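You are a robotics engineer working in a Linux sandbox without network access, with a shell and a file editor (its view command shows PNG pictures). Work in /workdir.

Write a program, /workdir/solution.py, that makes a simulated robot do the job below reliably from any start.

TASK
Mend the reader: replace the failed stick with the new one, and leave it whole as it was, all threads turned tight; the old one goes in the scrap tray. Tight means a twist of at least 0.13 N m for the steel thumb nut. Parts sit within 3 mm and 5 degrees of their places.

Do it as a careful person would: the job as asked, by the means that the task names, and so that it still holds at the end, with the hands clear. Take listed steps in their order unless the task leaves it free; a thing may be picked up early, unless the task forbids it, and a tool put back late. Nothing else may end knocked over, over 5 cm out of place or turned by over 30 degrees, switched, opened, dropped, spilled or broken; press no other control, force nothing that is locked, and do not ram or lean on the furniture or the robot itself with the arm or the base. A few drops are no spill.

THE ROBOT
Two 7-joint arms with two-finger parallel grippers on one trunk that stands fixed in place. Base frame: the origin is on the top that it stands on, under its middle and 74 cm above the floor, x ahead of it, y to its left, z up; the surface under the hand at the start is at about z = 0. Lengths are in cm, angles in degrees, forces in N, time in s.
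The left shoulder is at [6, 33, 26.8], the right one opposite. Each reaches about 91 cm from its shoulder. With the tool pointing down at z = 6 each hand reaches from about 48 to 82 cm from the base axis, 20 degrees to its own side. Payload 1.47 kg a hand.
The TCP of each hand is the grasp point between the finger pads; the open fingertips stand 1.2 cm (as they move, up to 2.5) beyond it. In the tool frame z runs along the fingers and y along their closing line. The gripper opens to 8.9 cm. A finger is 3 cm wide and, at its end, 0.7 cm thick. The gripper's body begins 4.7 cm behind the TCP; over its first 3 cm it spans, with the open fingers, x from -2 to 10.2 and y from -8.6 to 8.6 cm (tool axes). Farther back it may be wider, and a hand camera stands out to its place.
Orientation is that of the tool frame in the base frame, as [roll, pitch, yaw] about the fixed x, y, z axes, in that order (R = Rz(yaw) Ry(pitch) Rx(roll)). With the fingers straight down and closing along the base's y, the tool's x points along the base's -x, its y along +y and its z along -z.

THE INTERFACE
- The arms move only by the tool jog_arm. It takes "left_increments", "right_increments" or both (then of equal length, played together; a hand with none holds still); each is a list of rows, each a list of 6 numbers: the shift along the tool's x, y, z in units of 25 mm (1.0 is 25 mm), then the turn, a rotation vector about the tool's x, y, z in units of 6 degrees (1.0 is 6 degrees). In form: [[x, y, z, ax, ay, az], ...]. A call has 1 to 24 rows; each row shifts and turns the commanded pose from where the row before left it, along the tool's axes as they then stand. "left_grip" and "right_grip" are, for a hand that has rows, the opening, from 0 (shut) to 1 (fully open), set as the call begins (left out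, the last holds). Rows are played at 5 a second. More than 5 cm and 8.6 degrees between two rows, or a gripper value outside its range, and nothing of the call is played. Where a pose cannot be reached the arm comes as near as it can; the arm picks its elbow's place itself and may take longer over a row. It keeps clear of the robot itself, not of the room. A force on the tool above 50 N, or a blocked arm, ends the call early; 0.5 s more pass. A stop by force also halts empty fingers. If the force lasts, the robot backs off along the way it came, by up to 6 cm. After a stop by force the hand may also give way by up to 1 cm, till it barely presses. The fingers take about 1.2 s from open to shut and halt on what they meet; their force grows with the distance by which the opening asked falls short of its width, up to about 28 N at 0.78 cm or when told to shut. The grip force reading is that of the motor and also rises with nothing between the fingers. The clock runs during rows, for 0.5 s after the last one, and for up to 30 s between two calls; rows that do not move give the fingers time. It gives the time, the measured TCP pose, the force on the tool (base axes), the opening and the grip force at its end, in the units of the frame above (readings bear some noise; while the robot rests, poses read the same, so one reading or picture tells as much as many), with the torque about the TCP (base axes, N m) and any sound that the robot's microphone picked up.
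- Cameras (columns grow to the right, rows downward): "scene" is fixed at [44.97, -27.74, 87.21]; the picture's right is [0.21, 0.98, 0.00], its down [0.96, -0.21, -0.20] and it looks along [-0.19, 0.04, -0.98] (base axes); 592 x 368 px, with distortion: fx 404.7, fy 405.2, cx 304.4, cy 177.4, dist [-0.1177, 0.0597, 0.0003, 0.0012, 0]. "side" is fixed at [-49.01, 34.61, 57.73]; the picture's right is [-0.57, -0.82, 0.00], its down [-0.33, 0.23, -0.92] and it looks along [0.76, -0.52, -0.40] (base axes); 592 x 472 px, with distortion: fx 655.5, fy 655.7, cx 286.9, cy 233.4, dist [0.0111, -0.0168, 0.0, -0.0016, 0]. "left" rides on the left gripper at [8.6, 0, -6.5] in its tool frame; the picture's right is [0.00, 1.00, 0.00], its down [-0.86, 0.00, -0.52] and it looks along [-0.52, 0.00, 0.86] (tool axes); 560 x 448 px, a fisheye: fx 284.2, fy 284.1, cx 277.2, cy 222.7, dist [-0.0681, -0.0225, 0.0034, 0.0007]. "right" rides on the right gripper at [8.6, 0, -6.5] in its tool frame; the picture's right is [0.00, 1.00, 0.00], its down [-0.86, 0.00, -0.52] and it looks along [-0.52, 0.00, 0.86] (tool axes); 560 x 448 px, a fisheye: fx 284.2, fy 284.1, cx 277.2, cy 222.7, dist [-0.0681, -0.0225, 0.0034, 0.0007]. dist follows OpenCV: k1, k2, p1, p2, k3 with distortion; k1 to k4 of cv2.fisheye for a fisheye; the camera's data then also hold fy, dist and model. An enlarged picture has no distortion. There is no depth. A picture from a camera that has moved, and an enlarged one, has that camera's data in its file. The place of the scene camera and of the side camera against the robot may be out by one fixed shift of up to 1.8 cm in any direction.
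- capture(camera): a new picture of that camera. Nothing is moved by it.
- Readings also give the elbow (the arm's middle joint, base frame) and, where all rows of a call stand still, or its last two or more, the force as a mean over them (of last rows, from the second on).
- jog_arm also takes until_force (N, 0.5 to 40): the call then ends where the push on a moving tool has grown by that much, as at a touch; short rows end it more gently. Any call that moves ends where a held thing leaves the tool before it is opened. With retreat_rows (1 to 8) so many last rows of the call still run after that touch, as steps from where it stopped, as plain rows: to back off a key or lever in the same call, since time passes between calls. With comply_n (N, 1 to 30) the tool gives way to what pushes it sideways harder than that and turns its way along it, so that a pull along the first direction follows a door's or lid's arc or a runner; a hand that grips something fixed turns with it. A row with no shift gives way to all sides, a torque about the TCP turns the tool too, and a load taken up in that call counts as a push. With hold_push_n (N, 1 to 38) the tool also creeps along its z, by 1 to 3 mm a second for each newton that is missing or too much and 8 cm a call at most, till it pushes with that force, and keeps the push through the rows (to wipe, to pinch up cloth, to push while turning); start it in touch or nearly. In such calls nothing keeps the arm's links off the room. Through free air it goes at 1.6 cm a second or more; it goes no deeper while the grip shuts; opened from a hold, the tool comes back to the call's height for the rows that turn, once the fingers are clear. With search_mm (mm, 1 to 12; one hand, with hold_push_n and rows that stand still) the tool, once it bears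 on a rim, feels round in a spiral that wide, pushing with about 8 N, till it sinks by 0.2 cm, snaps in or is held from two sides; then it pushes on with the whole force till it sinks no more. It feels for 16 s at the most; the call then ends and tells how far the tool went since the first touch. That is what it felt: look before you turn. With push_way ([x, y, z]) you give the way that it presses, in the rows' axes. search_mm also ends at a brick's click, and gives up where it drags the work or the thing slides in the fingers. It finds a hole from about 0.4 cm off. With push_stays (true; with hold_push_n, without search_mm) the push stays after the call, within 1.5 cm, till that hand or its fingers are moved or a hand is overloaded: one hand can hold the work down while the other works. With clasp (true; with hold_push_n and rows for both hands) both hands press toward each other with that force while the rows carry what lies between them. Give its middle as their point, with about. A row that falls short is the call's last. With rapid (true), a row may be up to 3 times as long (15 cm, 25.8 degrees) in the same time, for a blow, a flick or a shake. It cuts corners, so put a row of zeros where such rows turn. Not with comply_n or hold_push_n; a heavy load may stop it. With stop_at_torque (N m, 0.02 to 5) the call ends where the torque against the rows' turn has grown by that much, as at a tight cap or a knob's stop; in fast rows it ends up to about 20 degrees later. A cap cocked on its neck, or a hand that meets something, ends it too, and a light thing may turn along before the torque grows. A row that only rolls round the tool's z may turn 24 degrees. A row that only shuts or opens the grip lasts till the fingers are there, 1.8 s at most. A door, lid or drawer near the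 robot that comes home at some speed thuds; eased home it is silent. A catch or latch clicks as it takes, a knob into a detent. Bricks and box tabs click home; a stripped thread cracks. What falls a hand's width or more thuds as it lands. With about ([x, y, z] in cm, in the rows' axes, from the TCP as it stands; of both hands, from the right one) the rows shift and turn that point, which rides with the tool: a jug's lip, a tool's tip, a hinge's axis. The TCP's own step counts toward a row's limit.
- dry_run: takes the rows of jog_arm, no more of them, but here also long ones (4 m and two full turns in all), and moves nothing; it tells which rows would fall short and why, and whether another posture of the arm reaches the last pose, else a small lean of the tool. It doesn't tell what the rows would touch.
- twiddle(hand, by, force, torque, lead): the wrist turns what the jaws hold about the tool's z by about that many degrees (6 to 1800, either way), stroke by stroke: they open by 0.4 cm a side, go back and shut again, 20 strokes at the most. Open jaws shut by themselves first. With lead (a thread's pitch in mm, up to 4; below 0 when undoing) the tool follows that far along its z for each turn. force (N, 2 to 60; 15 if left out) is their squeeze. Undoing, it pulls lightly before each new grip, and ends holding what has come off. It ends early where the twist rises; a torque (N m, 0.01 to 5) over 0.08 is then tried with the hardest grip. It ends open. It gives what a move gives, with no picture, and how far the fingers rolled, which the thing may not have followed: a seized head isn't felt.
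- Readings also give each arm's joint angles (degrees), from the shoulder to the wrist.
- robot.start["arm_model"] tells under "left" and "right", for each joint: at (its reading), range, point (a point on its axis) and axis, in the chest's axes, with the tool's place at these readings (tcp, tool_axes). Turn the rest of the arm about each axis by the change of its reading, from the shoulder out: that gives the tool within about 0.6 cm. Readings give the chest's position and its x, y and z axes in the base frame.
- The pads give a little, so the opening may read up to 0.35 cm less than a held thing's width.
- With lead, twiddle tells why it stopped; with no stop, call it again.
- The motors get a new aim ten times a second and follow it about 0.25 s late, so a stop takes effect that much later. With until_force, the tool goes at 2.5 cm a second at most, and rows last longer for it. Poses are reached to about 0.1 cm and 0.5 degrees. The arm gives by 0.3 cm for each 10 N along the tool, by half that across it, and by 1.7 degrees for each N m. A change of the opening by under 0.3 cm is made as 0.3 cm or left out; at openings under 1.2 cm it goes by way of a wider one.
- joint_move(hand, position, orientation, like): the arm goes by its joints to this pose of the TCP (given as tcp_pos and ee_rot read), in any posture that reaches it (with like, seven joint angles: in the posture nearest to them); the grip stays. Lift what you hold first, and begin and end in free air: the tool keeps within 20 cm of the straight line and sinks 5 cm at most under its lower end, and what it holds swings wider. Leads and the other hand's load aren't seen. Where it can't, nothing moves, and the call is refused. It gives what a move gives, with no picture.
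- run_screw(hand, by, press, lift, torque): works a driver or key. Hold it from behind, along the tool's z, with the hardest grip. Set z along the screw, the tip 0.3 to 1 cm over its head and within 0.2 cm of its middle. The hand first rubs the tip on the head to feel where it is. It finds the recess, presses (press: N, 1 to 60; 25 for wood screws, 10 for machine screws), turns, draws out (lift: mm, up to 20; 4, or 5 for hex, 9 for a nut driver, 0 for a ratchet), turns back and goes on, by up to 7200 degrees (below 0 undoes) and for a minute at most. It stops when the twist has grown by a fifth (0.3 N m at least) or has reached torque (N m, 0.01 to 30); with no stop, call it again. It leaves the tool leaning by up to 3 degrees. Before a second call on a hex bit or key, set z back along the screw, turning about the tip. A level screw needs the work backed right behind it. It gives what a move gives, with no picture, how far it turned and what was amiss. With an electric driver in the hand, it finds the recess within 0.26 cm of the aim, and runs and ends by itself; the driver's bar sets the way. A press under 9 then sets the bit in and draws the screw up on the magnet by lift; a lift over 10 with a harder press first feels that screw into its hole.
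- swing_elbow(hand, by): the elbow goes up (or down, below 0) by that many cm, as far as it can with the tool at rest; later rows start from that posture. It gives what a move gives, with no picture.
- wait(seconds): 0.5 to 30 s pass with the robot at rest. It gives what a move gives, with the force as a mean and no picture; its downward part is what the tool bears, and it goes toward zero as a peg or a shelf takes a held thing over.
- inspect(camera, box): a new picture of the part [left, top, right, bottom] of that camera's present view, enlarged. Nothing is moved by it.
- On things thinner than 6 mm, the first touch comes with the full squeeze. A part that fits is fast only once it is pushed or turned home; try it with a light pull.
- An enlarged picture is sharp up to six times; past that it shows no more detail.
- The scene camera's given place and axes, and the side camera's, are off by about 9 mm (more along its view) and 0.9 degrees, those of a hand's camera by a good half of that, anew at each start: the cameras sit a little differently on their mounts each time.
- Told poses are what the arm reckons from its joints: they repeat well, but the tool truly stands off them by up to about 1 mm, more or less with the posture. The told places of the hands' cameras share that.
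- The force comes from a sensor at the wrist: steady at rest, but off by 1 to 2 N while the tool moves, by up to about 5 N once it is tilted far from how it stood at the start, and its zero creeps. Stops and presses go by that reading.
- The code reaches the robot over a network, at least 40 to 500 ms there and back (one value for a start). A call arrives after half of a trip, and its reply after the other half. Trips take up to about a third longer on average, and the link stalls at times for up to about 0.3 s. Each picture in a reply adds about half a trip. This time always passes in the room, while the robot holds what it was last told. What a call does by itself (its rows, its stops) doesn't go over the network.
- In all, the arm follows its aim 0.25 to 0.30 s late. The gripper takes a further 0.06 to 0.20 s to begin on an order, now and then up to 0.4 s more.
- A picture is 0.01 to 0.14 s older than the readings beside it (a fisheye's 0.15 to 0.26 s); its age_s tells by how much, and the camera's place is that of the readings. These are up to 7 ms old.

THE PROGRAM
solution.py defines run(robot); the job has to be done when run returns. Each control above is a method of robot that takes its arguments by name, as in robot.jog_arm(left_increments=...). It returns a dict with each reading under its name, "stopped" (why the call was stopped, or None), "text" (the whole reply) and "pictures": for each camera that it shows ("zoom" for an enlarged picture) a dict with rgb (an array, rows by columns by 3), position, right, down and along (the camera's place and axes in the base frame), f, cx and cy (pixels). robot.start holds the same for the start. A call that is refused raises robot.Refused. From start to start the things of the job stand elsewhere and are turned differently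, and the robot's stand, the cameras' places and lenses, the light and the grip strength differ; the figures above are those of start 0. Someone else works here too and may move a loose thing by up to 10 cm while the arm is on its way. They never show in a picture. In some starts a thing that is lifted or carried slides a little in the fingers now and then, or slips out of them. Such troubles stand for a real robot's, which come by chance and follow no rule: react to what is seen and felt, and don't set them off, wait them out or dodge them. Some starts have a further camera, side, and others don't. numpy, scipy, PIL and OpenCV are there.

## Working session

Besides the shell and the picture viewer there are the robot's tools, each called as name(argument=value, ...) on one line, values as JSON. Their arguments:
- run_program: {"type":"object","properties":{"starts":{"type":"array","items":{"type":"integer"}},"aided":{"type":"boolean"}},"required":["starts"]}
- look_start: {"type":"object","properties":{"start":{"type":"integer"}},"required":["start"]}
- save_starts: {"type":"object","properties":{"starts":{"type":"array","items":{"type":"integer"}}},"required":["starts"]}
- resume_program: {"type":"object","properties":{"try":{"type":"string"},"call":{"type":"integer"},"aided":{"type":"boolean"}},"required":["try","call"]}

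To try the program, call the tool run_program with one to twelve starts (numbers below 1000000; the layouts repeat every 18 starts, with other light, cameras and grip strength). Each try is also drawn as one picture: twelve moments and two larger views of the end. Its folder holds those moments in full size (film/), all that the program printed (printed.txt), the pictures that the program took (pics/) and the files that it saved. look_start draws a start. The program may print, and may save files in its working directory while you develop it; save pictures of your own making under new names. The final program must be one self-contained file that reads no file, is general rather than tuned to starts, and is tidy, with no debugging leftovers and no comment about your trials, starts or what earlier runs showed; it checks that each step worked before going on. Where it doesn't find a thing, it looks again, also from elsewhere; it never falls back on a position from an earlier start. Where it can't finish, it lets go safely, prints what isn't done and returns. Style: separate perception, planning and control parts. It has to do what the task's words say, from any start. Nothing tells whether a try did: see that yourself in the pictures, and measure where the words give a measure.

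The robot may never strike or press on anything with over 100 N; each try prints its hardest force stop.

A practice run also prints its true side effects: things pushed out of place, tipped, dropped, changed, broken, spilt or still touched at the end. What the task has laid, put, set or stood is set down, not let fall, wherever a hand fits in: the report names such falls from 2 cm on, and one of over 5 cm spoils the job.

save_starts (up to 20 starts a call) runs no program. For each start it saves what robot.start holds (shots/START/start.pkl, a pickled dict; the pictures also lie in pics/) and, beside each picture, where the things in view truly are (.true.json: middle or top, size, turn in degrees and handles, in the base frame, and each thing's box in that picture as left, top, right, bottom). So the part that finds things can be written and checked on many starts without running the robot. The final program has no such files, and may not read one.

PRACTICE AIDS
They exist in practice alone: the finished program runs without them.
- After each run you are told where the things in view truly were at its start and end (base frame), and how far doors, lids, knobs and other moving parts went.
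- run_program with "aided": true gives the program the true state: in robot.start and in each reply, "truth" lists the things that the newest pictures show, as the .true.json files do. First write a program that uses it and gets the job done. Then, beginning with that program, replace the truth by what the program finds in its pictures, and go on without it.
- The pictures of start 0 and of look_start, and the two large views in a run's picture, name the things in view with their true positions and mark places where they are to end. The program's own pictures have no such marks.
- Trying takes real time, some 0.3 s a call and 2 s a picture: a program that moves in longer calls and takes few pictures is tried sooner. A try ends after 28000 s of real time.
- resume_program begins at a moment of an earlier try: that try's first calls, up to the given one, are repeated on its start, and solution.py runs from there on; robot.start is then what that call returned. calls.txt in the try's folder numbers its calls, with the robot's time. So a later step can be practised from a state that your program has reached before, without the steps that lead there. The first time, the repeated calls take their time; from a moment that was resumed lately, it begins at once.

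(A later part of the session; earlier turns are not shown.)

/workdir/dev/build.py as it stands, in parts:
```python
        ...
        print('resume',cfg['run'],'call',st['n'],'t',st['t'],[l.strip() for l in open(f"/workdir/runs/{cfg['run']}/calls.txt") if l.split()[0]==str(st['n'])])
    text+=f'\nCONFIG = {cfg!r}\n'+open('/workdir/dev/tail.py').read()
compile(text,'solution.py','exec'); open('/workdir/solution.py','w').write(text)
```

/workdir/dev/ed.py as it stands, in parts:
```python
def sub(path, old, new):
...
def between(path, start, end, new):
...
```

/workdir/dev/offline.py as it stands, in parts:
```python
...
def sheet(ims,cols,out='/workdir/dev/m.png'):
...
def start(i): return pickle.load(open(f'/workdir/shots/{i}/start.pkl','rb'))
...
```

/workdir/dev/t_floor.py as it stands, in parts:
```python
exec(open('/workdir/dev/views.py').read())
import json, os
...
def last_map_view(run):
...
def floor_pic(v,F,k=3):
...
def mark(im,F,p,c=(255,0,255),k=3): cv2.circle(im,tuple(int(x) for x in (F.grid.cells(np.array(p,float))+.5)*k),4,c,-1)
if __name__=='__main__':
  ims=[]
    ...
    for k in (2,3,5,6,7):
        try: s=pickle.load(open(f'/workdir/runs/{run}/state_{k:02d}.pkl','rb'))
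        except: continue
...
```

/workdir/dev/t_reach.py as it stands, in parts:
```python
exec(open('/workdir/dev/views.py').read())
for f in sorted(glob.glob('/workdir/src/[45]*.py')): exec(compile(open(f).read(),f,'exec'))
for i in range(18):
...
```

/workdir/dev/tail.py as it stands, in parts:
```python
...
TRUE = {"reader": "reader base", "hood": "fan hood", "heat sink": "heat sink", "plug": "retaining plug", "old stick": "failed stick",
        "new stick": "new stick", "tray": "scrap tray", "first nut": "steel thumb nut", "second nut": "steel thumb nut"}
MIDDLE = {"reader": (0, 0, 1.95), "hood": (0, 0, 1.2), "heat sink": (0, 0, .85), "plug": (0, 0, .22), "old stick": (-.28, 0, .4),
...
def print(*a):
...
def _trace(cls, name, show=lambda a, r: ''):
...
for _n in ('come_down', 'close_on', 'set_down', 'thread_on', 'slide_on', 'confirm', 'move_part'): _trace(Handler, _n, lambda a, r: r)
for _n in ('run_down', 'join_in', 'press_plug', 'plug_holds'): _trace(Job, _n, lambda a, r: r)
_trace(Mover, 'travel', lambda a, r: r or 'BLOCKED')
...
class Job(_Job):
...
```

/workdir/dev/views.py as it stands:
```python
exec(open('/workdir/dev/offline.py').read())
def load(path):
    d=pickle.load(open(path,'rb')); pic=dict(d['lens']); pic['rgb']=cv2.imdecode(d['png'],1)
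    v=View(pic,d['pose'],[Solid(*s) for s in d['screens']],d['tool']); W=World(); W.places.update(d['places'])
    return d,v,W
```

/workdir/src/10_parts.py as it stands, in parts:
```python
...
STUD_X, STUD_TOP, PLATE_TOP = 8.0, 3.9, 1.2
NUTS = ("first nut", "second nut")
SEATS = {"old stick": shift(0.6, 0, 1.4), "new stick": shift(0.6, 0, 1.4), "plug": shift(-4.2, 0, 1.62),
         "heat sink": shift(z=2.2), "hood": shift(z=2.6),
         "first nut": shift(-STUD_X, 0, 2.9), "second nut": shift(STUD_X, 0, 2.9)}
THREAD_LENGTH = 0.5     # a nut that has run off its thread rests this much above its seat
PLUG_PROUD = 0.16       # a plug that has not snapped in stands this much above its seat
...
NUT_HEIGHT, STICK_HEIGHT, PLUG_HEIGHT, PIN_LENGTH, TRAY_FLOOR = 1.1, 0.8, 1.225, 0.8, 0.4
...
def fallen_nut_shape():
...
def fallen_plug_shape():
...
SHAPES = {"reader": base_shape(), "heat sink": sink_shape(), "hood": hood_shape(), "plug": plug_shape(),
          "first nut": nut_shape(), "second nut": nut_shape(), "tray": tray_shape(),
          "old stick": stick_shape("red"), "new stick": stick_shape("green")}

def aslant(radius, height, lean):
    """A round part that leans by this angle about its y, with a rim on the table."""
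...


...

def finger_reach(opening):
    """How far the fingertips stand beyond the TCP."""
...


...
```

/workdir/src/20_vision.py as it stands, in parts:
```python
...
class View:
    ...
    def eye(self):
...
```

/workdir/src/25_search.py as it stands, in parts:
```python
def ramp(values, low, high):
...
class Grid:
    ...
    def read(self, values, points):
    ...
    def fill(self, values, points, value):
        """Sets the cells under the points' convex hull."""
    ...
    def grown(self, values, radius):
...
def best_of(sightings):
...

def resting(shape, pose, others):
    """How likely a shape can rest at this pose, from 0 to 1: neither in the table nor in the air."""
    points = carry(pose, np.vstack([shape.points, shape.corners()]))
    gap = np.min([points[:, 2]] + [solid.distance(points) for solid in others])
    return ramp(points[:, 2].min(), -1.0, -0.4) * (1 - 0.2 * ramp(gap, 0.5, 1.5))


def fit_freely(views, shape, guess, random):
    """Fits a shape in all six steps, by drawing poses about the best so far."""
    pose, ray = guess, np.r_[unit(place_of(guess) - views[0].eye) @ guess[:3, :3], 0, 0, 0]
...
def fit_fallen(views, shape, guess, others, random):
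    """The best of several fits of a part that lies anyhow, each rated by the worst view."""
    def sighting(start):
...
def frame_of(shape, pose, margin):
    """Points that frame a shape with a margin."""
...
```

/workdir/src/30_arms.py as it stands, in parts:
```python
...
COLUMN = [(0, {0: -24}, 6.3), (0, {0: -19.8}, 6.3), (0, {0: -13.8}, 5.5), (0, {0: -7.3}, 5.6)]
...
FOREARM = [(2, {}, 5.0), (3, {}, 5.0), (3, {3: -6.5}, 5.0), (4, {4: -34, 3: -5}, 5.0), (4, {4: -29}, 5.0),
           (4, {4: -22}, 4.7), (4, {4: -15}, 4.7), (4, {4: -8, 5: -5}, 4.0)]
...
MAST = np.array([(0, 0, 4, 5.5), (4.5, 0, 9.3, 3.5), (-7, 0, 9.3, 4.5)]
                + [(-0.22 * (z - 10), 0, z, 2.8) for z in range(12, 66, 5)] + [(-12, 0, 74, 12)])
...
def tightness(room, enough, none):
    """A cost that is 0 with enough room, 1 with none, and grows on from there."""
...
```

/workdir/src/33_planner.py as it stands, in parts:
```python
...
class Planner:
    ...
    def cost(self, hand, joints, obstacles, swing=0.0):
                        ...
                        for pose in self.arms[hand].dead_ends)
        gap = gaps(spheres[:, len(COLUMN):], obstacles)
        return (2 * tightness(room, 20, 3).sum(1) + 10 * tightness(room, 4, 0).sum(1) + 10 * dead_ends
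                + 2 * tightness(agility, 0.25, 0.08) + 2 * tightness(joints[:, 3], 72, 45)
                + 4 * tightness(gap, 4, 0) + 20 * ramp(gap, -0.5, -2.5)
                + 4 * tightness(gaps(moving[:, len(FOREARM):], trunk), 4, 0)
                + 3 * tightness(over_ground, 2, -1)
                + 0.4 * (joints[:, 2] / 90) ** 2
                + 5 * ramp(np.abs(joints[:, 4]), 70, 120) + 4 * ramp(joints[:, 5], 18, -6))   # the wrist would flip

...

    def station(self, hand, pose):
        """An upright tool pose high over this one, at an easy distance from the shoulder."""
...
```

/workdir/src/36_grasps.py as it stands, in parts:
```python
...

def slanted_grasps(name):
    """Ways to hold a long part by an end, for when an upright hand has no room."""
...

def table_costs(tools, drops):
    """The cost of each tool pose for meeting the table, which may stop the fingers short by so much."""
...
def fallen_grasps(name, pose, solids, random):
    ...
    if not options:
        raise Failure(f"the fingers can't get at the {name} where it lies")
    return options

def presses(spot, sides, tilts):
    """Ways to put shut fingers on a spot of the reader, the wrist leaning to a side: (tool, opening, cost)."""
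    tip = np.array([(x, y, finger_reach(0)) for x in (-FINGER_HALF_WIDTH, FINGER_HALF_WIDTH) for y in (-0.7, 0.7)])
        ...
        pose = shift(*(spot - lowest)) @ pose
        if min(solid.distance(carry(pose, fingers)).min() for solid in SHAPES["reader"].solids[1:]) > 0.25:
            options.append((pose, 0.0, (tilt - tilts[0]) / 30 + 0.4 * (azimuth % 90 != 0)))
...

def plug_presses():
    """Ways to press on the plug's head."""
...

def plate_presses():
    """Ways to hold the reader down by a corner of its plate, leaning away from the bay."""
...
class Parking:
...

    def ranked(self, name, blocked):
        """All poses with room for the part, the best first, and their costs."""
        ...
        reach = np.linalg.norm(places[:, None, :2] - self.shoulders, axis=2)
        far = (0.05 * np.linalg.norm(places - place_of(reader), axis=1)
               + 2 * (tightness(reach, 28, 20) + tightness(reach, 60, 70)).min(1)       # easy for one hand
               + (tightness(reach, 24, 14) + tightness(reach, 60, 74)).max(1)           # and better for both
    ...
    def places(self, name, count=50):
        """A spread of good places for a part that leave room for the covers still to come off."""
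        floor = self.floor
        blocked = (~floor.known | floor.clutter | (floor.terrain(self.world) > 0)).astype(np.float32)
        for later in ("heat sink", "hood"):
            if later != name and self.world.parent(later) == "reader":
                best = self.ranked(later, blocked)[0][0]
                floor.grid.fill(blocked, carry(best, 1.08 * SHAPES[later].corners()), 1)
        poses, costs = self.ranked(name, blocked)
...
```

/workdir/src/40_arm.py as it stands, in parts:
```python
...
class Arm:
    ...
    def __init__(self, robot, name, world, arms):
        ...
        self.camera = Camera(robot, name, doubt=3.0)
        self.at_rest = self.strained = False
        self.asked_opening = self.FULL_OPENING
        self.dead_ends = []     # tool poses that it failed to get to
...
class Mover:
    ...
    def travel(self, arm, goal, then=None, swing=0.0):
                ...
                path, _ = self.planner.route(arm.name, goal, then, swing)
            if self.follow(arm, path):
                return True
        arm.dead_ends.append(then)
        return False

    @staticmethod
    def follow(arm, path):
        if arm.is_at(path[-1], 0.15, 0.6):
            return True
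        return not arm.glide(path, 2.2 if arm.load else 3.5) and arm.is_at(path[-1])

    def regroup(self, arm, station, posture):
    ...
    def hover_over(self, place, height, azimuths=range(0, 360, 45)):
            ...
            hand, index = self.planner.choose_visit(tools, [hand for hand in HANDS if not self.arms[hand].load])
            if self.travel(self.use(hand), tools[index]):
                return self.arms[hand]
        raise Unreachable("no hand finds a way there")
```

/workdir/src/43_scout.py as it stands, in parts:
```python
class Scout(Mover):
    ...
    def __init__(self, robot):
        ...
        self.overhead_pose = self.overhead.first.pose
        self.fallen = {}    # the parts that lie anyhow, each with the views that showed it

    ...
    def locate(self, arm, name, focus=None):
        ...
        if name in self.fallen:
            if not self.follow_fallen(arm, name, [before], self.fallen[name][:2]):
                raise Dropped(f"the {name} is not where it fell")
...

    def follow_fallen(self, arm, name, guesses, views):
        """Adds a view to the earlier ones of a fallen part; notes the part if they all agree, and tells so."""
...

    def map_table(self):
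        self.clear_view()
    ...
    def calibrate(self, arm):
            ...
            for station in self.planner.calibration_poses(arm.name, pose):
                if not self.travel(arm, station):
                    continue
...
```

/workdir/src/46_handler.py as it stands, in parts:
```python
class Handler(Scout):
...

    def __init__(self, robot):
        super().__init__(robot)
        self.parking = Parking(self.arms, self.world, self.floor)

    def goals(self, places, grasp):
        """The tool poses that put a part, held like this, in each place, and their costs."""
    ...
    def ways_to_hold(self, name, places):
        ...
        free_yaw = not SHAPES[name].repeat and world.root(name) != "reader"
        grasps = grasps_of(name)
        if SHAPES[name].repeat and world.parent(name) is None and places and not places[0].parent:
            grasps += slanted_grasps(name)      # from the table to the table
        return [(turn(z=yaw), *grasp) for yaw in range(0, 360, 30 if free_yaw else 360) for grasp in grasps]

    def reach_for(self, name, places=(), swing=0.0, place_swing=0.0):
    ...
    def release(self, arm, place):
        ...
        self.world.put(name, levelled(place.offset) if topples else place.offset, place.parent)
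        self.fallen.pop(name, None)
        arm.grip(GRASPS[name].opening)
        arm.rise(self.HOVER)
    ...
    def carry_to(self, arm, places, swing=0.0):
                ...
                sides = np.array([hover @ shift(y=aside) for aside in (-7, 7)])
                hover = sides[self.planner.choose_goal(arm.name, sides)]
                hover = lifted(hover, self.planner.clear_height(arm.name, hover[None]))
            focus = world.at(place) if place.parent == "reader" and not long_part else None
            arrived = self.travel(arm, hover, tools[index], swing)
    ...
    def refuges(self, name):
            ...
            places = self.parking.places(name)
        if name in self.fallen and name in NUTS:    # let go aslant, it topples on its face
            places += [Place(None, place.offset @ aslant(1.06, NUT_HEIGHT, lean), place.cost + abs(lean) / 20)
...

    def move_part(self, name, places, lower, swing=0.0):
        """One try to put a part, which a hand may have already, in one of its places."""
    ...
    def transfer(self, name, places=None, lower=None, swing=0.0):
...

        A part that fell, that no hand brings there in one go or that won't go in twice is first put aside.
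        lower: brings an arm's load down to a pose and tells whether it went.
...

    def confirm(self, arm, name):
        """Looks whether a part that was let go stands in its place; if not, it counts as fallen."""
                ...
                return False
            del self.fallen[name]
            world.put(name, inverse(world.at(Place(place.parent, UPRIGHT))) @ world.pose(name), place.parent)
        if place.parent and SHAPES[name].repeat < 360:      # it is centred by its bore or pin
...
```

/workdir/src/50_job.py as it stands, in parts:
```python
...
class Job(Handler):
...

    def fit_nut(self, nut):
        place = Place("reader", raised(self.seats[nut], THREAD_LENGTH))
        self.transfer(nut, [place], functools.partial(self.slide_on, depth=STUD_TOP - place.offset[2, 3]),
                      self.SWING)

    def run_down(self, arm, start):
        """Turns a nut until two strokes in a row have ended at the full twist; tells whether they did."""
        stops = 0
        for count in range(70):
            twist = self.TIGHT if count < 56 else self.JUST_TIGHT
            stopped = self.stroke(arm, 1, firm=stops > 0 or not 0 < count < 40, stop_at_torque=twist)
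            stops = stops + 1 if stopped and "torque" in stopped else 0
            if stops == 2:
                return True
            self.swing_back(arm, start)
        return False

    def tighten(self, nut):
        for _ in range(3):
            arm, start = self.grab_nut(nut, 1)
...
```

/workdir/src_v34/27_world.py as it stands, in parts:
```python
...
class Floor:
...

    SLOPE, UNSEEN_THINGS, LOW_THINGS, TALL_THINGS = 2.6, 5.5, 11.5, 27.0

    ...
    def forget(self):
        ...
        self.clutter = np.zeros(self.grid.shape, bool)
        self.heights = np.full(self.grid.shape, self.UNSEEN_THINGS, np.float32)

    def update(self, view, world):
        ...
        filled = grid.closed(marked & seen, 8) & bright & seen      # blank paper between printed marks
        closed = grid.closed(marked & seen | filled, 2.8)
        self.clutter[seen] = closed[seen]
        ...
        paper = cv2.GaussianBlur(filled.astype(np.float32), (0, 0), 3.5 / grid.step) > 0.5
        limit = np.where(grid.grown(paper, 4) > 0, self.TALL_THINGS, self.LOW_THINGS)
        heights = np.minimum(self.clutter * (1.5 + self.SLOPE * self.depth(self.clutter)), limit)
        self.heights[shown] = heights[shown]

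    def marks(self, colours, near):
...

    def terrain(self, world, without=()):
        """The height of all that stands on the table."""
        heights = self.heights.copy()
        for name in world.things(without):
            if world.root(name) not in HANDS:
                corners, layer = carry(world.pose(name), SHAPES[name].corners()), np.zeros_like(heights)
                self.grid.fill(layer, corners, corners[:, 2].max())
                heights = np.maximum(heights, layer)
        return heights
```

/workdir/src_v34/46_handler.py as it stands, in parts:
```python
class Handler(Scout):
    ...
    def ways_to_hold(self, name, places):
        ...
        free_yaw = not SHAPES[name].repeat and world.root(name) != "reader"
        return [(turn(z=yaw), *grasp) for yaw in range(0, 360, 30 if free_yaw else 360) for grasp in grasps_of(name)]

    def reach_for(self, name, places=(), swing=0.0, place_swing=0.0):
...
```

```bash
cd /workdir; cp -r src src_v37; cat > /tmp/e1.py <<'E'
exec(open('/workdir/dev/ed.py').read())
# ---- parts
between('10_parts.py','def aslant(radius','def finger_reach','''def aslant(name, lean):
    """A round part that leans by this angle about its y, with a rim on the table."""
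    radius, height = (0.75, PLUG_HEIGHT) if name == "plug" else (1.06, NUT_HEIGHT)
    sine, cosine = np.abs([np.sin(np.radians(lean)), np.cos(np.radians(lean))])
    return shift(z=radius * sine + height / 2 * cosine) @ turn(y=lean) @ shift(z=-height / 2)


UPRIGHT = np.eye(4)
FALLEN_SHAPES = {**SHAPES, "plug": fallen_plug_shape(), **dict.fromkeys(NUTS, fallen_nut_shape())}
RESTS = {**dict.fromkeys(SHAPES, [UPRIGHT]),        # the ways in which a part may lie after a fall
         **{nut: [UPRIGHT, aslant(nut, -90)] for nut in NUTS},
         "plug": [UPRIGHT, aslant("plug", -90), aslant("plug", 180)]}


''')
# ---- search
between('25_search.py','def resting(','def fit_freely','''def resting(shape, pose, others):
    """How likely a shape can rest at this pose, from 0 to 1: not in the table, in another thing or in the air."""
    corners = carry(pose, shape.corners())
    points, core = np.vstack([carry(pose, shape.points), corners]), 0.6 * corners + 0.4 * corners.mean(0)
    gap, core_gap = (np.min([each[:, 2]] + [solid.distance(each) for solid in others]) for each in (points, core))
    return ramp(points[:, 2].min(), -1.0, -0.4) * ramp(core_gap, -0.45, -0.25) * (1 - 0.2 * ramp(gap, 0.5, 1.5))


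''')
# ---- floor
sub('27_world.py','''        limit = np.where(grid.grown(paper, 4) > 0, self.TALL_THINGS, self.LOW_THINGS)
        heights = np.minimum(self.clutter * (1.5 + self.SLOPE * self.depth(self.clutter)), limit)
        self.heights[shown] = heights[shown]
''','''        depth = self.depth(self.clutter)
        sloped = np.minimum(1.5 + self.SLOPE * depth, self.TALL_THINGS)
        boxy = np.where(grid.grown(depth, 3.6) > 2.2, self.LOW_THINGS, sloped)      # high right to the edge
        self.heights[shown] = (self.clutter * np.where(grid.grown(paper, 4) > 0, sloped, boxy))[shown]
''')
# ---- planner
sub('33_planner.py','''        gap = gaps(spheres[:, len(COLUMN):], obstacles)
''','''        gap = np.minimum(gaps(spheres[:, len(COLUMN):], obstacles), gaps(moving[:, len(FOREARM):], trunk) - 1)
''')
sub('33_planner.py','''                + 4 * tightness(gaps(moving[:, len(FOREARM):], trunk), 4, 0)
                + 3 * tightness(over_ground, 2, -1)
                + 0.4 * (joints[:, 2] / 90) ** 2
''','''                + 3 * tightness(over_ground, 2, -1)
                + 0.4 * (joints[:, 2] / 90) ** 2 + 6 * ramp(np.abs(joints[:, 2]), 90, 130)
''')
# ---- grasps
between('36_grasps.py','def slanted_grasps','def table_costs','')
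sub('36_grasps.py','''raise Failure(f"the fingers can't get at''','''raise Unreachable(f"the fingers can't get at''')
sub('36_grasps.py','''def presses(spot, sides, tilts):
    """Ways to put shut fingers on a spot of the reader, the wrist leaning to a side: (tool, opening, cost)."""''',
'''def presses(spot, sides, tilts, solids=SHAPES["reader"].solids[1:]):
    """Ways to put shut fingers on a spot among solids, the wrist leaning to a side: (tool, opening, cost)."""''')
sub('36_grasps.py','for solid in SHAPES["reader"].solids[1:]) > 0.25','for solid in solids) > 0.25')
between('36_grasps.py','def plug_presses','def plate_presses','''def top_presses(spot, tilts, solids):
    """Ways to press on a spot, upright if that can be."""
    leaning = presses(spot, range(0, 360, 45), tilts, solids)
    return presses(spot, (0,), (0,), solids) + [(pose, opening, cost + 1.5) for pose, opening, cost in leaning]


def plug_presses():
    """Ways to press on the plug's head."""
    return top_presses(carry(SEATS["plug"], (0, 0, PLUG_HEIGHT + PLUG_PROUD)), (12,), SHAPES["reader"].solids)


''')
sub('36_grasps.py','''    def ranked(self, name, blocked):''','''    def blocked(self, without=()):
        """The cells that are not known to be bare."""
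        floor = self.floor
        return (~floor.known | floor.clutter | (floor.terrain(self.world, without) > 0)).astype(np.float32)

    def lies_free(self, name):
        """Whether a part lies flat on the table, with room for the fingers round it."""
        pose, floor = self.world.pose(name), self.floor
        heights = floor.grid.read(floor.terrain(self.world, [name]), carry(pose, 1.15 * self.footprint(name)))
        return name != "plug" and lean_of(pose) < 8 and pose[2, 3] < 0.3 and not heights.any()

    def drags(self, name):
        """Shifts that draw a loose part out into the open, and their costs."""
        grid, solids = self.floor.grid, self.world.solids(without=[name])
        points = carry(self.world.pose(name), np.vstack([SHAPES[name].points, SHAPES[name].corners()]))
        ways = np.array([(x, y, 0) for length in (4, 8) for x, y in polygon(0, 0, length, 12)])
        paths = points + np.array([0, 0.1, 0.3, 0.6, 1])[:, None, None, None] * ways[:, None]
        gaps = np.min([solid.distance(paths) for solid in solids], axis=(0, 3))
        pushes = (gaps < np.minimum(gaps[0], 0.3) - 0.15).any(0) | grid.read(self.floor.clutter, paths[3:]).any((0, 2))
        room = grid.read(self.floor.depth(self.blocked([name]) == 0), paths[-1]).min(1)
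        return np.array([shift(*way) for way in ways]), 100 * pushes + 2 * tightness(room, 3, 0)

    def ranked(self, name, blocked):''')
sub('36_grasps.py','''        far = (0.05 * np.linalg.norm(places - place_of(reader), axis=1)
''','''        way_there = np.linspace(place_of(reader), places, 30)
        far = (0.05 * np.linalg.norm(places - place_of(reader), axis=1)
               + 3 * grid.read(self.floor.clutter, way_there).any(0)                    # not behind other things
''')
sub('36_grasps.py','''        floor = self.floor
        blocked = (~floor.known | floor.clutter | (floor.terrain(self.world) > 0)).astype(np.float32)
        for later in''','''        blocked = self.blocked()
        for later in''')
sub('36_grasps.py','                floor.grid.fill(blocked, carry(best','                self.floor.grid.fill(blocked, carry(best')
# ---- mover
sub('40_arm.py','''        self.at_rest = self.strained = False
''','''        self.at_rest = self.strained = self.bumped = False
''')
sub('40_arm.py','''            if self.follow(arm, path):
                return True
        arm.dead_ends''','''            if self.follow(arm, path):
                return True
            if arm.bumped:
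                break
        arm.dead_ends''')
sub('40_arm.py','''        if arm.is_at(path[-1], 0.15, 0.6):
            return True
        return not arm.glide(path, 2.2 if arm.load else 3.5) and arm.is_at(path[-1])
''','''        arm.bumped = not arm.is_at(path[-1], 0.15, 0.6) and bool(arm.glide(path, 2.2 if arm.load else 3.5))
        return not arm.bumped and arm.is_at(path[-1])
''')
# ---- scout
sub('43_scout.py','''self.fallen[name][:2]):''','''self.fallen[name][:2], self.SURE):''')
sub('43_scout.py','''        self.fallen = {}    # the parts''','''        self.parking = Parking(self.arms, self.world, self.floor)
        self.fallen = {}    # the parts''')
between('43_scout.py','    def follow_fallen','    def map_table','''    def follow_fallen(self, arm, name, guesses, views, enough):
        """Adds a view to the earlier ones of a fallen part; notes the part if they all agree, and tells so."""
        shape = FALLEN_SHAPES[name]
        views = [*views, self.view(arm, frame_of(shape, guesses[0], 2.2))]
        rating, pose = best_of(fit_fallen(views, shape, guess, self.all_but(name), self.planner.random)
                               for guess in guesses)
        if rating > enough:
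            self.world.put(name, pose)
            self.fallen[name] = views
        return rating > enough

    def second_look(self, name, sightings, view):
        """Looks at such a spot from other sides; tells whether the part is there."""
        guesses = [sighting.pose for sighting in sightings]
        for side, enough in ((1, self.CLEAR), (-1, (self.CLEAR + self.SURE) / 2), (1.6, self.SURE)):
            with contextlib.suppress(Unreachable):
                arm = self.hover_over(place_of(guesses[0]), 12, yaw_of(view.tool) + side * np.array([70, 100, 130]))
                if self.follow_fallen(arm, name, guesses, [view], enough):
                    return True
        return False

    def find_fallen(self, name):
        """Looks for a part that lies anyhow, from all sides and then farther off, until two views agree on it."""
        world, last = self.world, self.world.pose(name)
        for arm in self.arms.values():
            if arm.pose[2, 3] < 13:
                arm.glide([lifted(arm.pose, 13)], 1.5)
        offsets = np.vstack([[0, 0], polygon(0, 0, 6, 3), polygon(0, 0, 16, 6), polygon(0, 0, 30, 10)])
        if not any(self.second_look(name, *spot) for arm, place in self.tour(last[:2, 3] + offsets, 16)
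                   for spot in self.candidates(arm, name, place)):
            raise Failure(f"the {name} is nowhere to be seen")
        if name in NUTS and world.pose(name)[:3, 2] @ last[:3, 2] < -0.5:      # its two faces look alike
            self.turn_over(name)
        if self.parking.lies_free(name):
            world.put(name, levelled(world.pose(name)))
            del self.fallen[name]

    def turn_over(self, nut):
        """Notes that a nut is the other way up than was thought."""
        self.world.move(nut, self.world.pose(nut) @ aslant(nut, 180))

''')
# ---- handler
between('46_handler.py','    def __init__(self, robot):','    def goals(','')
sub('46_handler.py','''        grasps = grasps_of(name)
        if SHAPES[name].repeat and world.parent(name) is None and places and not places[0].parent:
            grasps += slanted_grasps(name)      # from the table to the table
        return [(turn(z=yaw), *grasp) for yaw in range(0, 360, 30 if free_yaw else 360) for grasp in grasps]
''','''        return [(turn(z=yaw), *grasp) for yaw in range(0, 360, 30 if free_yaw else 360) for grasp in grasps_of(name)]
''')
between('46_handler.py','        if name in self.fallen and name in NUTS:    # let go','    def move_part','''        if name not in self.fallen or SHAPES[name].repeat:
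            return places
        if name in NUTS:    # let go aslant, it topples on its face; one held upside down is put down as it is
            leans = (-40, -20, 20, 40) + (180,) * (self.world.parent(name) in HANDS)
            places += [Place(None, place.offset @ aslant(name, lean), place.cost + abs(lean) / 20)
                       for place in places[:25] for lean in leans]
        return places + self.halfway_places(name)

    def halfway_places(self, name):
        """Where a round part that one grasp can't right is laid on its side, so that the next one can."""
        spots = [place.offset for place in self.parking.places(name, 40)]
        costs = self.planner.ease_of([spot @ shift(-2, 0, 2.5) @ pointing_down(0, -60) for spot in spots])
        return [Place(None, spots[k] @ aslant(name, -lean) @ turn(z=spin), costs[k] + lean / 18)
                for k in np.argsort(costs)[:8] for lean in (90, 112) for spin in (0, 180)]

    def drag(self, name):
        """Draws a loose part that no hand can take out into the open, with shut fingers on its top."""
        world, planner, pose = self.world, self.planner, self.world.pose(name)
        top = [*carry(pose, (0, 0, SHAPES[name].face / 2))[:2], carry(pose, SHAPES[name].corners())[:, 2].max()]
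        options = top_presses(top, (15, 30), world.solids(without=[name]))
        if not options:
            raise Failure(f"the fingers can't get at the {name} at all")
        tools, _, extra = map(np.array, zip(*options))
        shifts, costs = self.parking.drags(name)
        costs += np.min([planner.ease_of(shifts @ shift(*top[:2], 3) @ pointing_down(yaw_of(pose) + azimuth))
                         for azimuth in (0, 180)], 0)
        hand, index = planner.choose_visit(tools, goals=lambda k: (shifts @ tools[k], costs), extra=extra)
        arm = self.use(hand)
        arm.grip(2.5)
        if self.travel(arm, raised(tools[index], self.HOVER), tools[index]) and self.locate(arm, name):
            tool = shift(*place_of(world.pose(name)) - place_of(pose)) @ tools[index]
            way = shifts[planner.choose_goal(hand, shifts @ tool, costs)]
            arm.grip(0)
            if not arm.feel(raised(tool, 0.8), 6, 0.5) and arm.feel(raised(tool, -0.5), 3, 0.1):
                arm.glide([way @ arm.aim], 0.4, hold_push_n=5, push_way=(-UP @ tool[:3, :3]).tolist())
                world.move(name, way @ world.pose(name))
            arm.rise(self.HOVER)
            arm.grip(GRASPS[name].opening)
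            self.find_fallen(name)

''')
between('46_handler.py','        A part that fell, that no hand','    def confirm','''        A part that fell, that no hand brings there in one go or that won't go in twice is first put aside,
        and one that can't even be put aside is first dragged.
        lower: brings an arm's load down to a pose and tells whether it went.
        """
        detour, stuck, misses = False, False, 0
        for _ in range(12):
            aside = places is None or detour or name in self.fallen
            try:
                if stuck:
                    stuck = detour = False
                    self.drag(name)
                elif aside:
                    detour = not self.move_part(name, self.refuges(name), self.put_aside)
                    if places is None and not detour:
                        return
                elif self.move_part(name, places, lower, swing):
                    return
                else:
                    misses += 1
                    detour = misses % 2 == 0
            except Dropped as drop:
                print(f"Trouble: {drop}; looking for it.")
                self.find_fallen(name)
            except Unreachable as trouble:
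                print(f"Trouble: {trouble}; trying another way.")
                detour, stuck = True, aside and self.world.parent(name) is None
        raise Failure(f"the {name} does not go into its place")

''')
sub('46_handler.py','            del self.fallen[name]\n            world.put(name, inverse','            self.fallen.pop(name, None)\n            world.put(name, inverse')
# ---- job
between('50_job.py','    def fit_nut','    def run_down','''    def fit_nut(self, nut):
        self.transfer(nut, [Place("reader", raised(self.seats[nut], THREAD_LENGTH))], self.start_nut, self.SWING)

    def start_nut(self, arm, pose):
        """Lowers a nut onto its thread.  One that is upside down, which doesn't show, sinks past the thread's start."""
        if not self.thread_on(arm, pose, STUD_TOP - pose[2, 3]):
            return False
        arm.feel(raised(arm.aim, -self.height_over(arm, pose) - THREAD_LENGTH), 5, 0.1)
        if self.height_over(arm, pose) < -0.27:
            self.turn_over(arm.load)
            self.fallen[arm.load] = []
            return False
        return self.height_over(arm, pose) < 0.18

''')
sub('50_job.py','''    def tighten(self, nut):
        for _ in range(3):''','''    def tighten(self, nut):
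        for _ in range(2):''')
E
python3 /tmp/e1.py && python3 dev/build.py stop=99 && python3 dev/undefined.py; for r in 60 38 70 64; do echo == $r; dev/lg.sh 037_start$r | awk '/===== 17/{f=1} /===== 18/{f=0} f' | grep -B3 -A3 THREAD_ON | cut -c1-190 | tail -8; done
```

```text
undefined {}
attrs set()
unused []
long lines []
== 60
 647 1206.6 r 19 [0 0 0.2 0 0 0] -> [22.59, -0.76, 6.6] [-179.8, 0.7, 125.3] F [0.1, 0.0, -0.1] T [-0.08, 0.01, 0.02] w 2.18 
 648 1207.7 r 2 [-0.06 -0.09 0.01 0.2 -0.3 -0.3] -> [22.56, -0.86, 6.6] [-179.9, 0.7, 125.3] F [0.2, 0.2, 0.0] T [-0.04, 0.02, 0.02] w 2.18 
 649 1209.2 r 4 [0 0 0.24 0 0 0] force=4.5 -> [22.52, -0.88, 6.32] [-179.8, 0.7, 125.3] F [-0.6, -0.1, -1.6] T [-0.04, 0.03, 0.02] w 2.18 
 649 1209.2 THREAD_ON True
 650 1210.2 r 2 [0 0 0.06 0 0 0] force=7 -> [22.52, -0.88, 6.32] [-179.8, 0.7, 125.3] F [-1.1, -0.8, -2.0] T [-0.05, 0.05, 0.02] w 2.18 
 650 1210.2 SLIDE_ON True
 651 1211.6 r 1 [0 0 0 0 0 0] grip=3.2 -> [22.56, -0.83, 6.33] [-179.8, 0.7, 125.8] F [-0.2, 0.4, 0.2] T [-0.06, -0.03, 0.03] w 3.2 
== 38
 736 1445.1 REFIT first nut on right True rating 0.98 moved [-0.14 0 -0.11 0.02 -0.38 0] ERR [-0.11 -0.12 -0.11] yaw 85.9 tilt 180
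 737 1447.5 r 4 [0.12 -0.03 2.02 0.18 -0.43 -0.23] -> [24.05, -7.5, 7.27] [179.9, 0.7, 49.4] F [2.0, -0.8, -1.0] T [0.09, 0.28, 0.02] w 2.2 
 738 1450.4 r 11 [0.01 0 0.89 0 0 0] force=4.5 -> [24.05, -7.55, 6.34] [179.9, 0.7, 49.4] F [1.9, -0.7, -1.3] T [0.08, 0.27, 0.01] w 2.2 
 738 1450.4 THREAD_ON True
 739 1451.6 r 2 [0 0 0.06 0 0 0] force=7 -> [24.06, -7.52, 6.23] [179.9, 0.7, 49.4] F [1.8, -0.8, -1.2] T [0.08, 0.25, 0.01] w 2.2 
 739 1451.6 SLIDE_ON True
 740 1452.8 r 1 [0 0 0 0 0 0] grip=3.2 -> [24.06, -7.53, 6.23] [179.9, 0.7, 49.4] F [1.9, -0.7, -0.9] T [0.07, 0.27, 0.01] w 3.2 
== 70
 607 1105.1 REFIT first nut on left True rating 0.97 moved [-0.06 -0.01 -0.08 0.02 -0.41 0] ERR [-0.1 -0.08 -0.06] yaw -66.2 tilt 0
 608 1107.0 l 4 [0.1 -0.02 2.06 0.13 -0.38 0.1] -> [28.38, -9.52, 7.06] [-179.7, 0.6, 58.3] F [0.1, 0.7, -0.3] T [-0.1, 0.0, 0.0] w 2.19 
 609 1109.8 l 11 [0.01 0 0.83 0 0 0] force=4.5 -> [28.36, -9.6, 6.37] [-179.7, 0.7, 58.3] F [0.2, 0.1, -0.3] T [-0.09, 0.04, 0.0] w 2.19 
 609 1109.8 THREAD_ON True
 610 1111.1 l 3 [0 0 0.24 0 0 0] force=7 -> [28.33, -9.6, 6.13] [-179.7, 0.6, 58.3] F [-0.9, 1.0, -0.1] T [-0.13, 0.04, 0.0] w 2.16 
 610 1111.1 SLIDE_ON True
 611 1112.3 l 1 [0 0 0 0 0 0] grip=3.2 -> [28.39, -9.61, 6.05] [-179.7, 0.6, 58.3] F [0.3, 0.8, -0.1] T [-0.12, 0.04, 0.0] w 3.15 
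== 64
 726 1302.7 REFIT first nut on left True rating 0.93 moved [0.04 0.02 0.01 -0.05 0.9 0] ERR [0.01 0.03 0] yaw 72.5 tilt 0
 727 1304.5 l 4 [0.15 0.03 2.12 0.07 -0.83 0.07] -> [21.79, -5.38, 7.06] [-179.9, 1.0, -87.5] F [0.7, -0.1, -0.6] T [0.0, 0.12, 0.02] w 2.17 
 728 1307.2 l 10 [0.01 0 0.81 0 0 0] force=4.5 -> [21.82, -5.35, 6.33] [-179.9, 1.0, -87.5] F [0.6, 0.2, -0.5] T [-0.05, 0.11, 0.03] w 2.17 
 728 1307.2 THREAD_ON True
 729 1308.2 l 3 [0 0 0.18 0 0 0] force=7 -> [21.81, -5.36, 6.21] [-179.9, 1.0, -87.4] F [0.4, -0.2, 0.2] T [0.0, 0.1, 0.03] w 2.11 STOP row 3 (left hand) touch
 730 1309.4 wait ([0.6, -0.2, 0.2], [0.01, 0.11, 0.04]) ([0.3, 0.0, -1.0], [0.0, 0.03, 0.02]) 
 730 1309.4 SLIDE_ON True
```

```bash
cd /workdir; cat > /tmp/fl.py <<'E'
exec(open('/workdir/dev/t_floor.py').read().split("if __name__")[0])
ims=[]
for run in sys.argv[1:]:
    v,W,st=last_map_view(run); F=Floor(); F.__dict__.update(st['floor']); known=F.known.copy(); F.forget()
    stt=pickle.load(open(f'/workdir/runs/{run}/start.pkl','rb'))
    ch={h:Chain(stt['arm_model'][h],stt['chest position']) for h in HANDS}
    sph=np.vstack([MAST[:-1]]+[ch[h].body(st['last'][h+'_joint angles']) for h in HANDS]); v.screens=[Ball(b[:3],b[3]+1.5) for b in sph]
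    F.update(v,W); 
    im=floor_pic(v,F,2)
    m=cv2.resize((F.heights>11.4).astype(np.uint8),None,fx=2,fy=2,interpolation=cv2.INTER_NEAREST); im[m>0]=im[m>0]//2+np.array([0,60,0],np.uint8)
    class A: pass
    arms={h:type('a',(),{'chain':ch[h]}) for h in HANDS}
    for p in Parking(arms,W,F).places('first nut',12): mark(im,F,place_of(p.offset),k=2)
    ims.append(im.transpose(1,0,2)[20:400, 90:690].copy())
sheet(ims,2)
E
python3 /tmp/fl.py 037_start67 037_start69 037_start36 037_start37 037_start63 037_start64
```

```text
(no output)
```

View /workdir/dev/m.png

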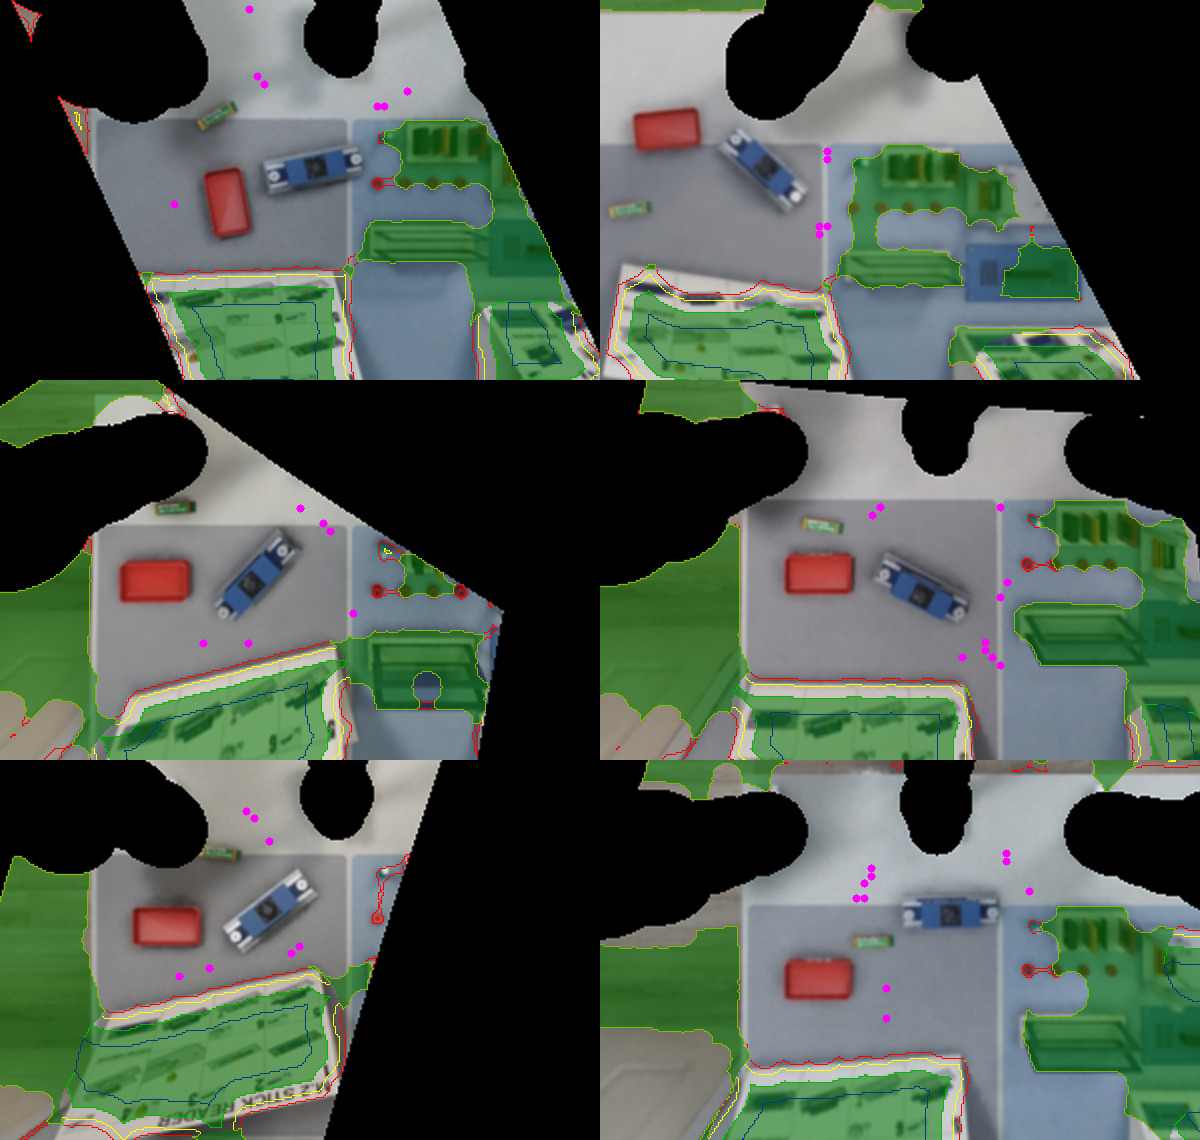

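```bash
cd /workdir; cat > /tmp/e2.py <<'E'
exec(open('/workdir/dev/ed.py').read())
sub('27_world.py','''    SLOPE, UNSEEN_THINGS, LOW_THINGS, TALL_THINGS = 2.6, 5.5, 11.5, 27.0''','''    SLOPE, SMALL_THINGS, LOW_THINGS, TALL_THINGS = 2.6, 5.5, 11.5, 27.0''')
sub('27_world.py','np.full(self.grid.shape, self.UNSEEN_THINGS, np.float32)','np.full(self.grid.shape, np.nan, np.float32)')
between('27_world.py','        closed = grid.closed(marked & seen | filled','        depth = self.depth(self.clutter)','''        paper = grid.grown(cv2.GaussianBlur(filled.astype(np.float32), (0, 0), 3.5 / grid.step) > 0.5, 5) > 0
        closed = grid.closed((marked | filled | paper & bright) & seen, 2.8)
        self.clutter[seen] = closed[seen]
        self.known |= seen
''')
sub('27_world.py','np.where(grid.grown(paper, 4) > 0, sloped, boxy)','np.where(paper, sloped, boxy)')
between('27_world.py','    def terrain(',None,'''    def terrain(self, world, without=()):
        """The height of all that stands on the table, or may stand where it is unseen."""
        things = np.zeros_like(self.heights)
        for name in world.things(without):
            if world.root(name) not in HANDS:
                corners, layer = carry(world.pose(name), SHAPES[name].corners()), np.zeros_like(things)
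                self.grid.fill(layer, corners, corners[:, 2].max())
                things = np.maximum(things, layer)
        unseen = np.where(self.depth(things == 0) < 9, self.SMALL_THINGS, self.LOW_THINGS)
        return np.maximum(things, np.where(np.isnan(self.heights), unseen, self.heights))
''')
sub('40_arm.py','''            if self.travel(self.use(hand), tools[index]):
                return''','''            if self.travel(self.use(hand), self.planner.cleared(hand, tools[index])):
                return''')
sub('33_planner.py','''    def station(self''','''    def cleared(self, hand, pose):
        """A tool pose, raised as far as the things under it need."""
        return lifted(pose, self.clear_height(hand, pose[None]))

    def station(self''')
sub('46_handler.py','''                hover = sides[self.planner.choose_goal(arm.name, sides)]
                hover = lifted(hover, self.planner.clear_height(arm.name, hover[None]))
''','''                hover = self.planner.cleared(arm.name, sides[self.planner.choose_goal(arm.name, sides)])
''')
sub('43_scout.py','''                if not self.travel(arm, station):''','''                if not self.travel(arm, self.planner.cleared(arm.name, station)):''')
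sub('/workdir/dev/tail.py',"""for _n in ('run_down',""","""_trace(Job, 'start_nut', lambda a, r: (r, round(_JOB.height_over(*a), 2), [(t['centre'], t['tilt']) for t in _R.truth or [] if t['name'] == 'steel thumb nut']))
_trace(Handler, 'drag', lambda a, r: a)
for _n in ('run_down',""")
E
python3 /tmp/e2.py; sed -i 's/(F.heights>11.4)/(F.terrain(W)>11.4)/' /tmp/fl.py; python3 /tmp/fl.py 037_start67 037_start69 037_start36 037_start37 037_start63 037_start38
cat > dev/t_drag.py <<'E'
exec(open('/workdir/dev/views.py').read())
for f in sorted(glob.glob('/workdir/src/[45]*.py')): exec(compile(open(f).read(),f,'exec'))
def restore(run,k):
    st=pickle.load(open(f'/workdir/runs/{run}/state_{k:02d}.pkl','rb'))
    class R: start=pickle.load(open(f'/workdir/runs/{run}/start.pkl','rb'))
    job=Job(R); job.world.places.update(st['places']); job.floor.__dict__.update(st['floor'])
    for h,a in job.arms.items(): a.mount,a.at_rest=st['arms'][h]; a.read(st['last']); a.aim=a.pose
    return job
if __name__=='__main__':
    for run,k,name,pose in (('037_start36',12,'new stick',None),('037_start63',14,'plug',flat(18.7,-8.65,0,52)@aslant('plug',90))):
        job=restore(run,k)
        if pose is not None: job.world.put(name,pose); job.fallen[name]=[]
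        def fake(arm,goal,then=None,swing=0): 
            print(arm.name,place_of(then),'lean',180-lean_of(then),job.planner.postures(arm.name,[then],job.planner.obstacles(arm.name))); raise SystemExit
        job.travel=fake; job.use=lambda h:job.arms[h]
        for a in job.arms.values(): a.grip=lambda o:None
        s,c=job.parking.drags(name); print([(tuple(place_of(x)[:2].round(0).tolist()),round(float(y),1)) for x,y in zip(s,c)])
        t=time.time()
        try: job.drag(name)
        except SystemExit: print(time.time()-t)
E
python3 dev/t_drag.py
```

```text
[((4.0, 0.0), 2.0), ((3.0, 2.0), 2.0), ((2.0, 3.0), 2.0), ((0.0, 4.0), 2.0), ((-2.0, 3.0), 2.0), ((-3.0, 2.0), 2.0), ((-4.0, 0.0), 2.0), ((-3.0, -2.0), 2.0), ((-2.0, -3.0), 2.0), ((-0.0, -4.0), 2.0), ((2.0, -3.0), 2.0), ((3.0, -2.0), 2.0), ((8.0, 0.0), 2.0), ((7.0, 4.0), 102.0), ((4.0, 7.0), 102.0), ((0.0, 8.0), 102.0), ((-4.0, 7.0), 2.0), ((-7.0, 4.0), 2.0), ((-8.0, 0.0), 2.0), ((-7.0, -4.0), 2.0), ((-4.0, -7.0), 2.0), ((-0.0, -8.0), 2.0), ((4.0, -7.0), 2.0), ((7.0, -4.0), 1.5)]
right [ 17.81 -32.52   3.24] lean 29.99999999999997 (array([[ 68.94, -90.87, -90.65, 165.25, -65.67, 107.62, -31.7 ]]), array([3.09]))
2.3849103450775146Traceback (most recent call last):
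  File "/workdir/dev/t_drag.py", line 11, in <module>
    job=restore(run,k)
  File "/workdir/dev/t_drag.py", line 4, in restore
    st=pickle.load(open(f'/workdir/runs/{run}/state_{k:02d}.pkl','rb'))
                   ~~~~^^^^^^^^^^^^^^^^^^^^^^^^^^^^^^^^^^^^^^^^^^^^^^^
FileNotFoundError: [Errno 2] No such file or directory: '/workdir/runs/037_start63/state_14.pkl'
```

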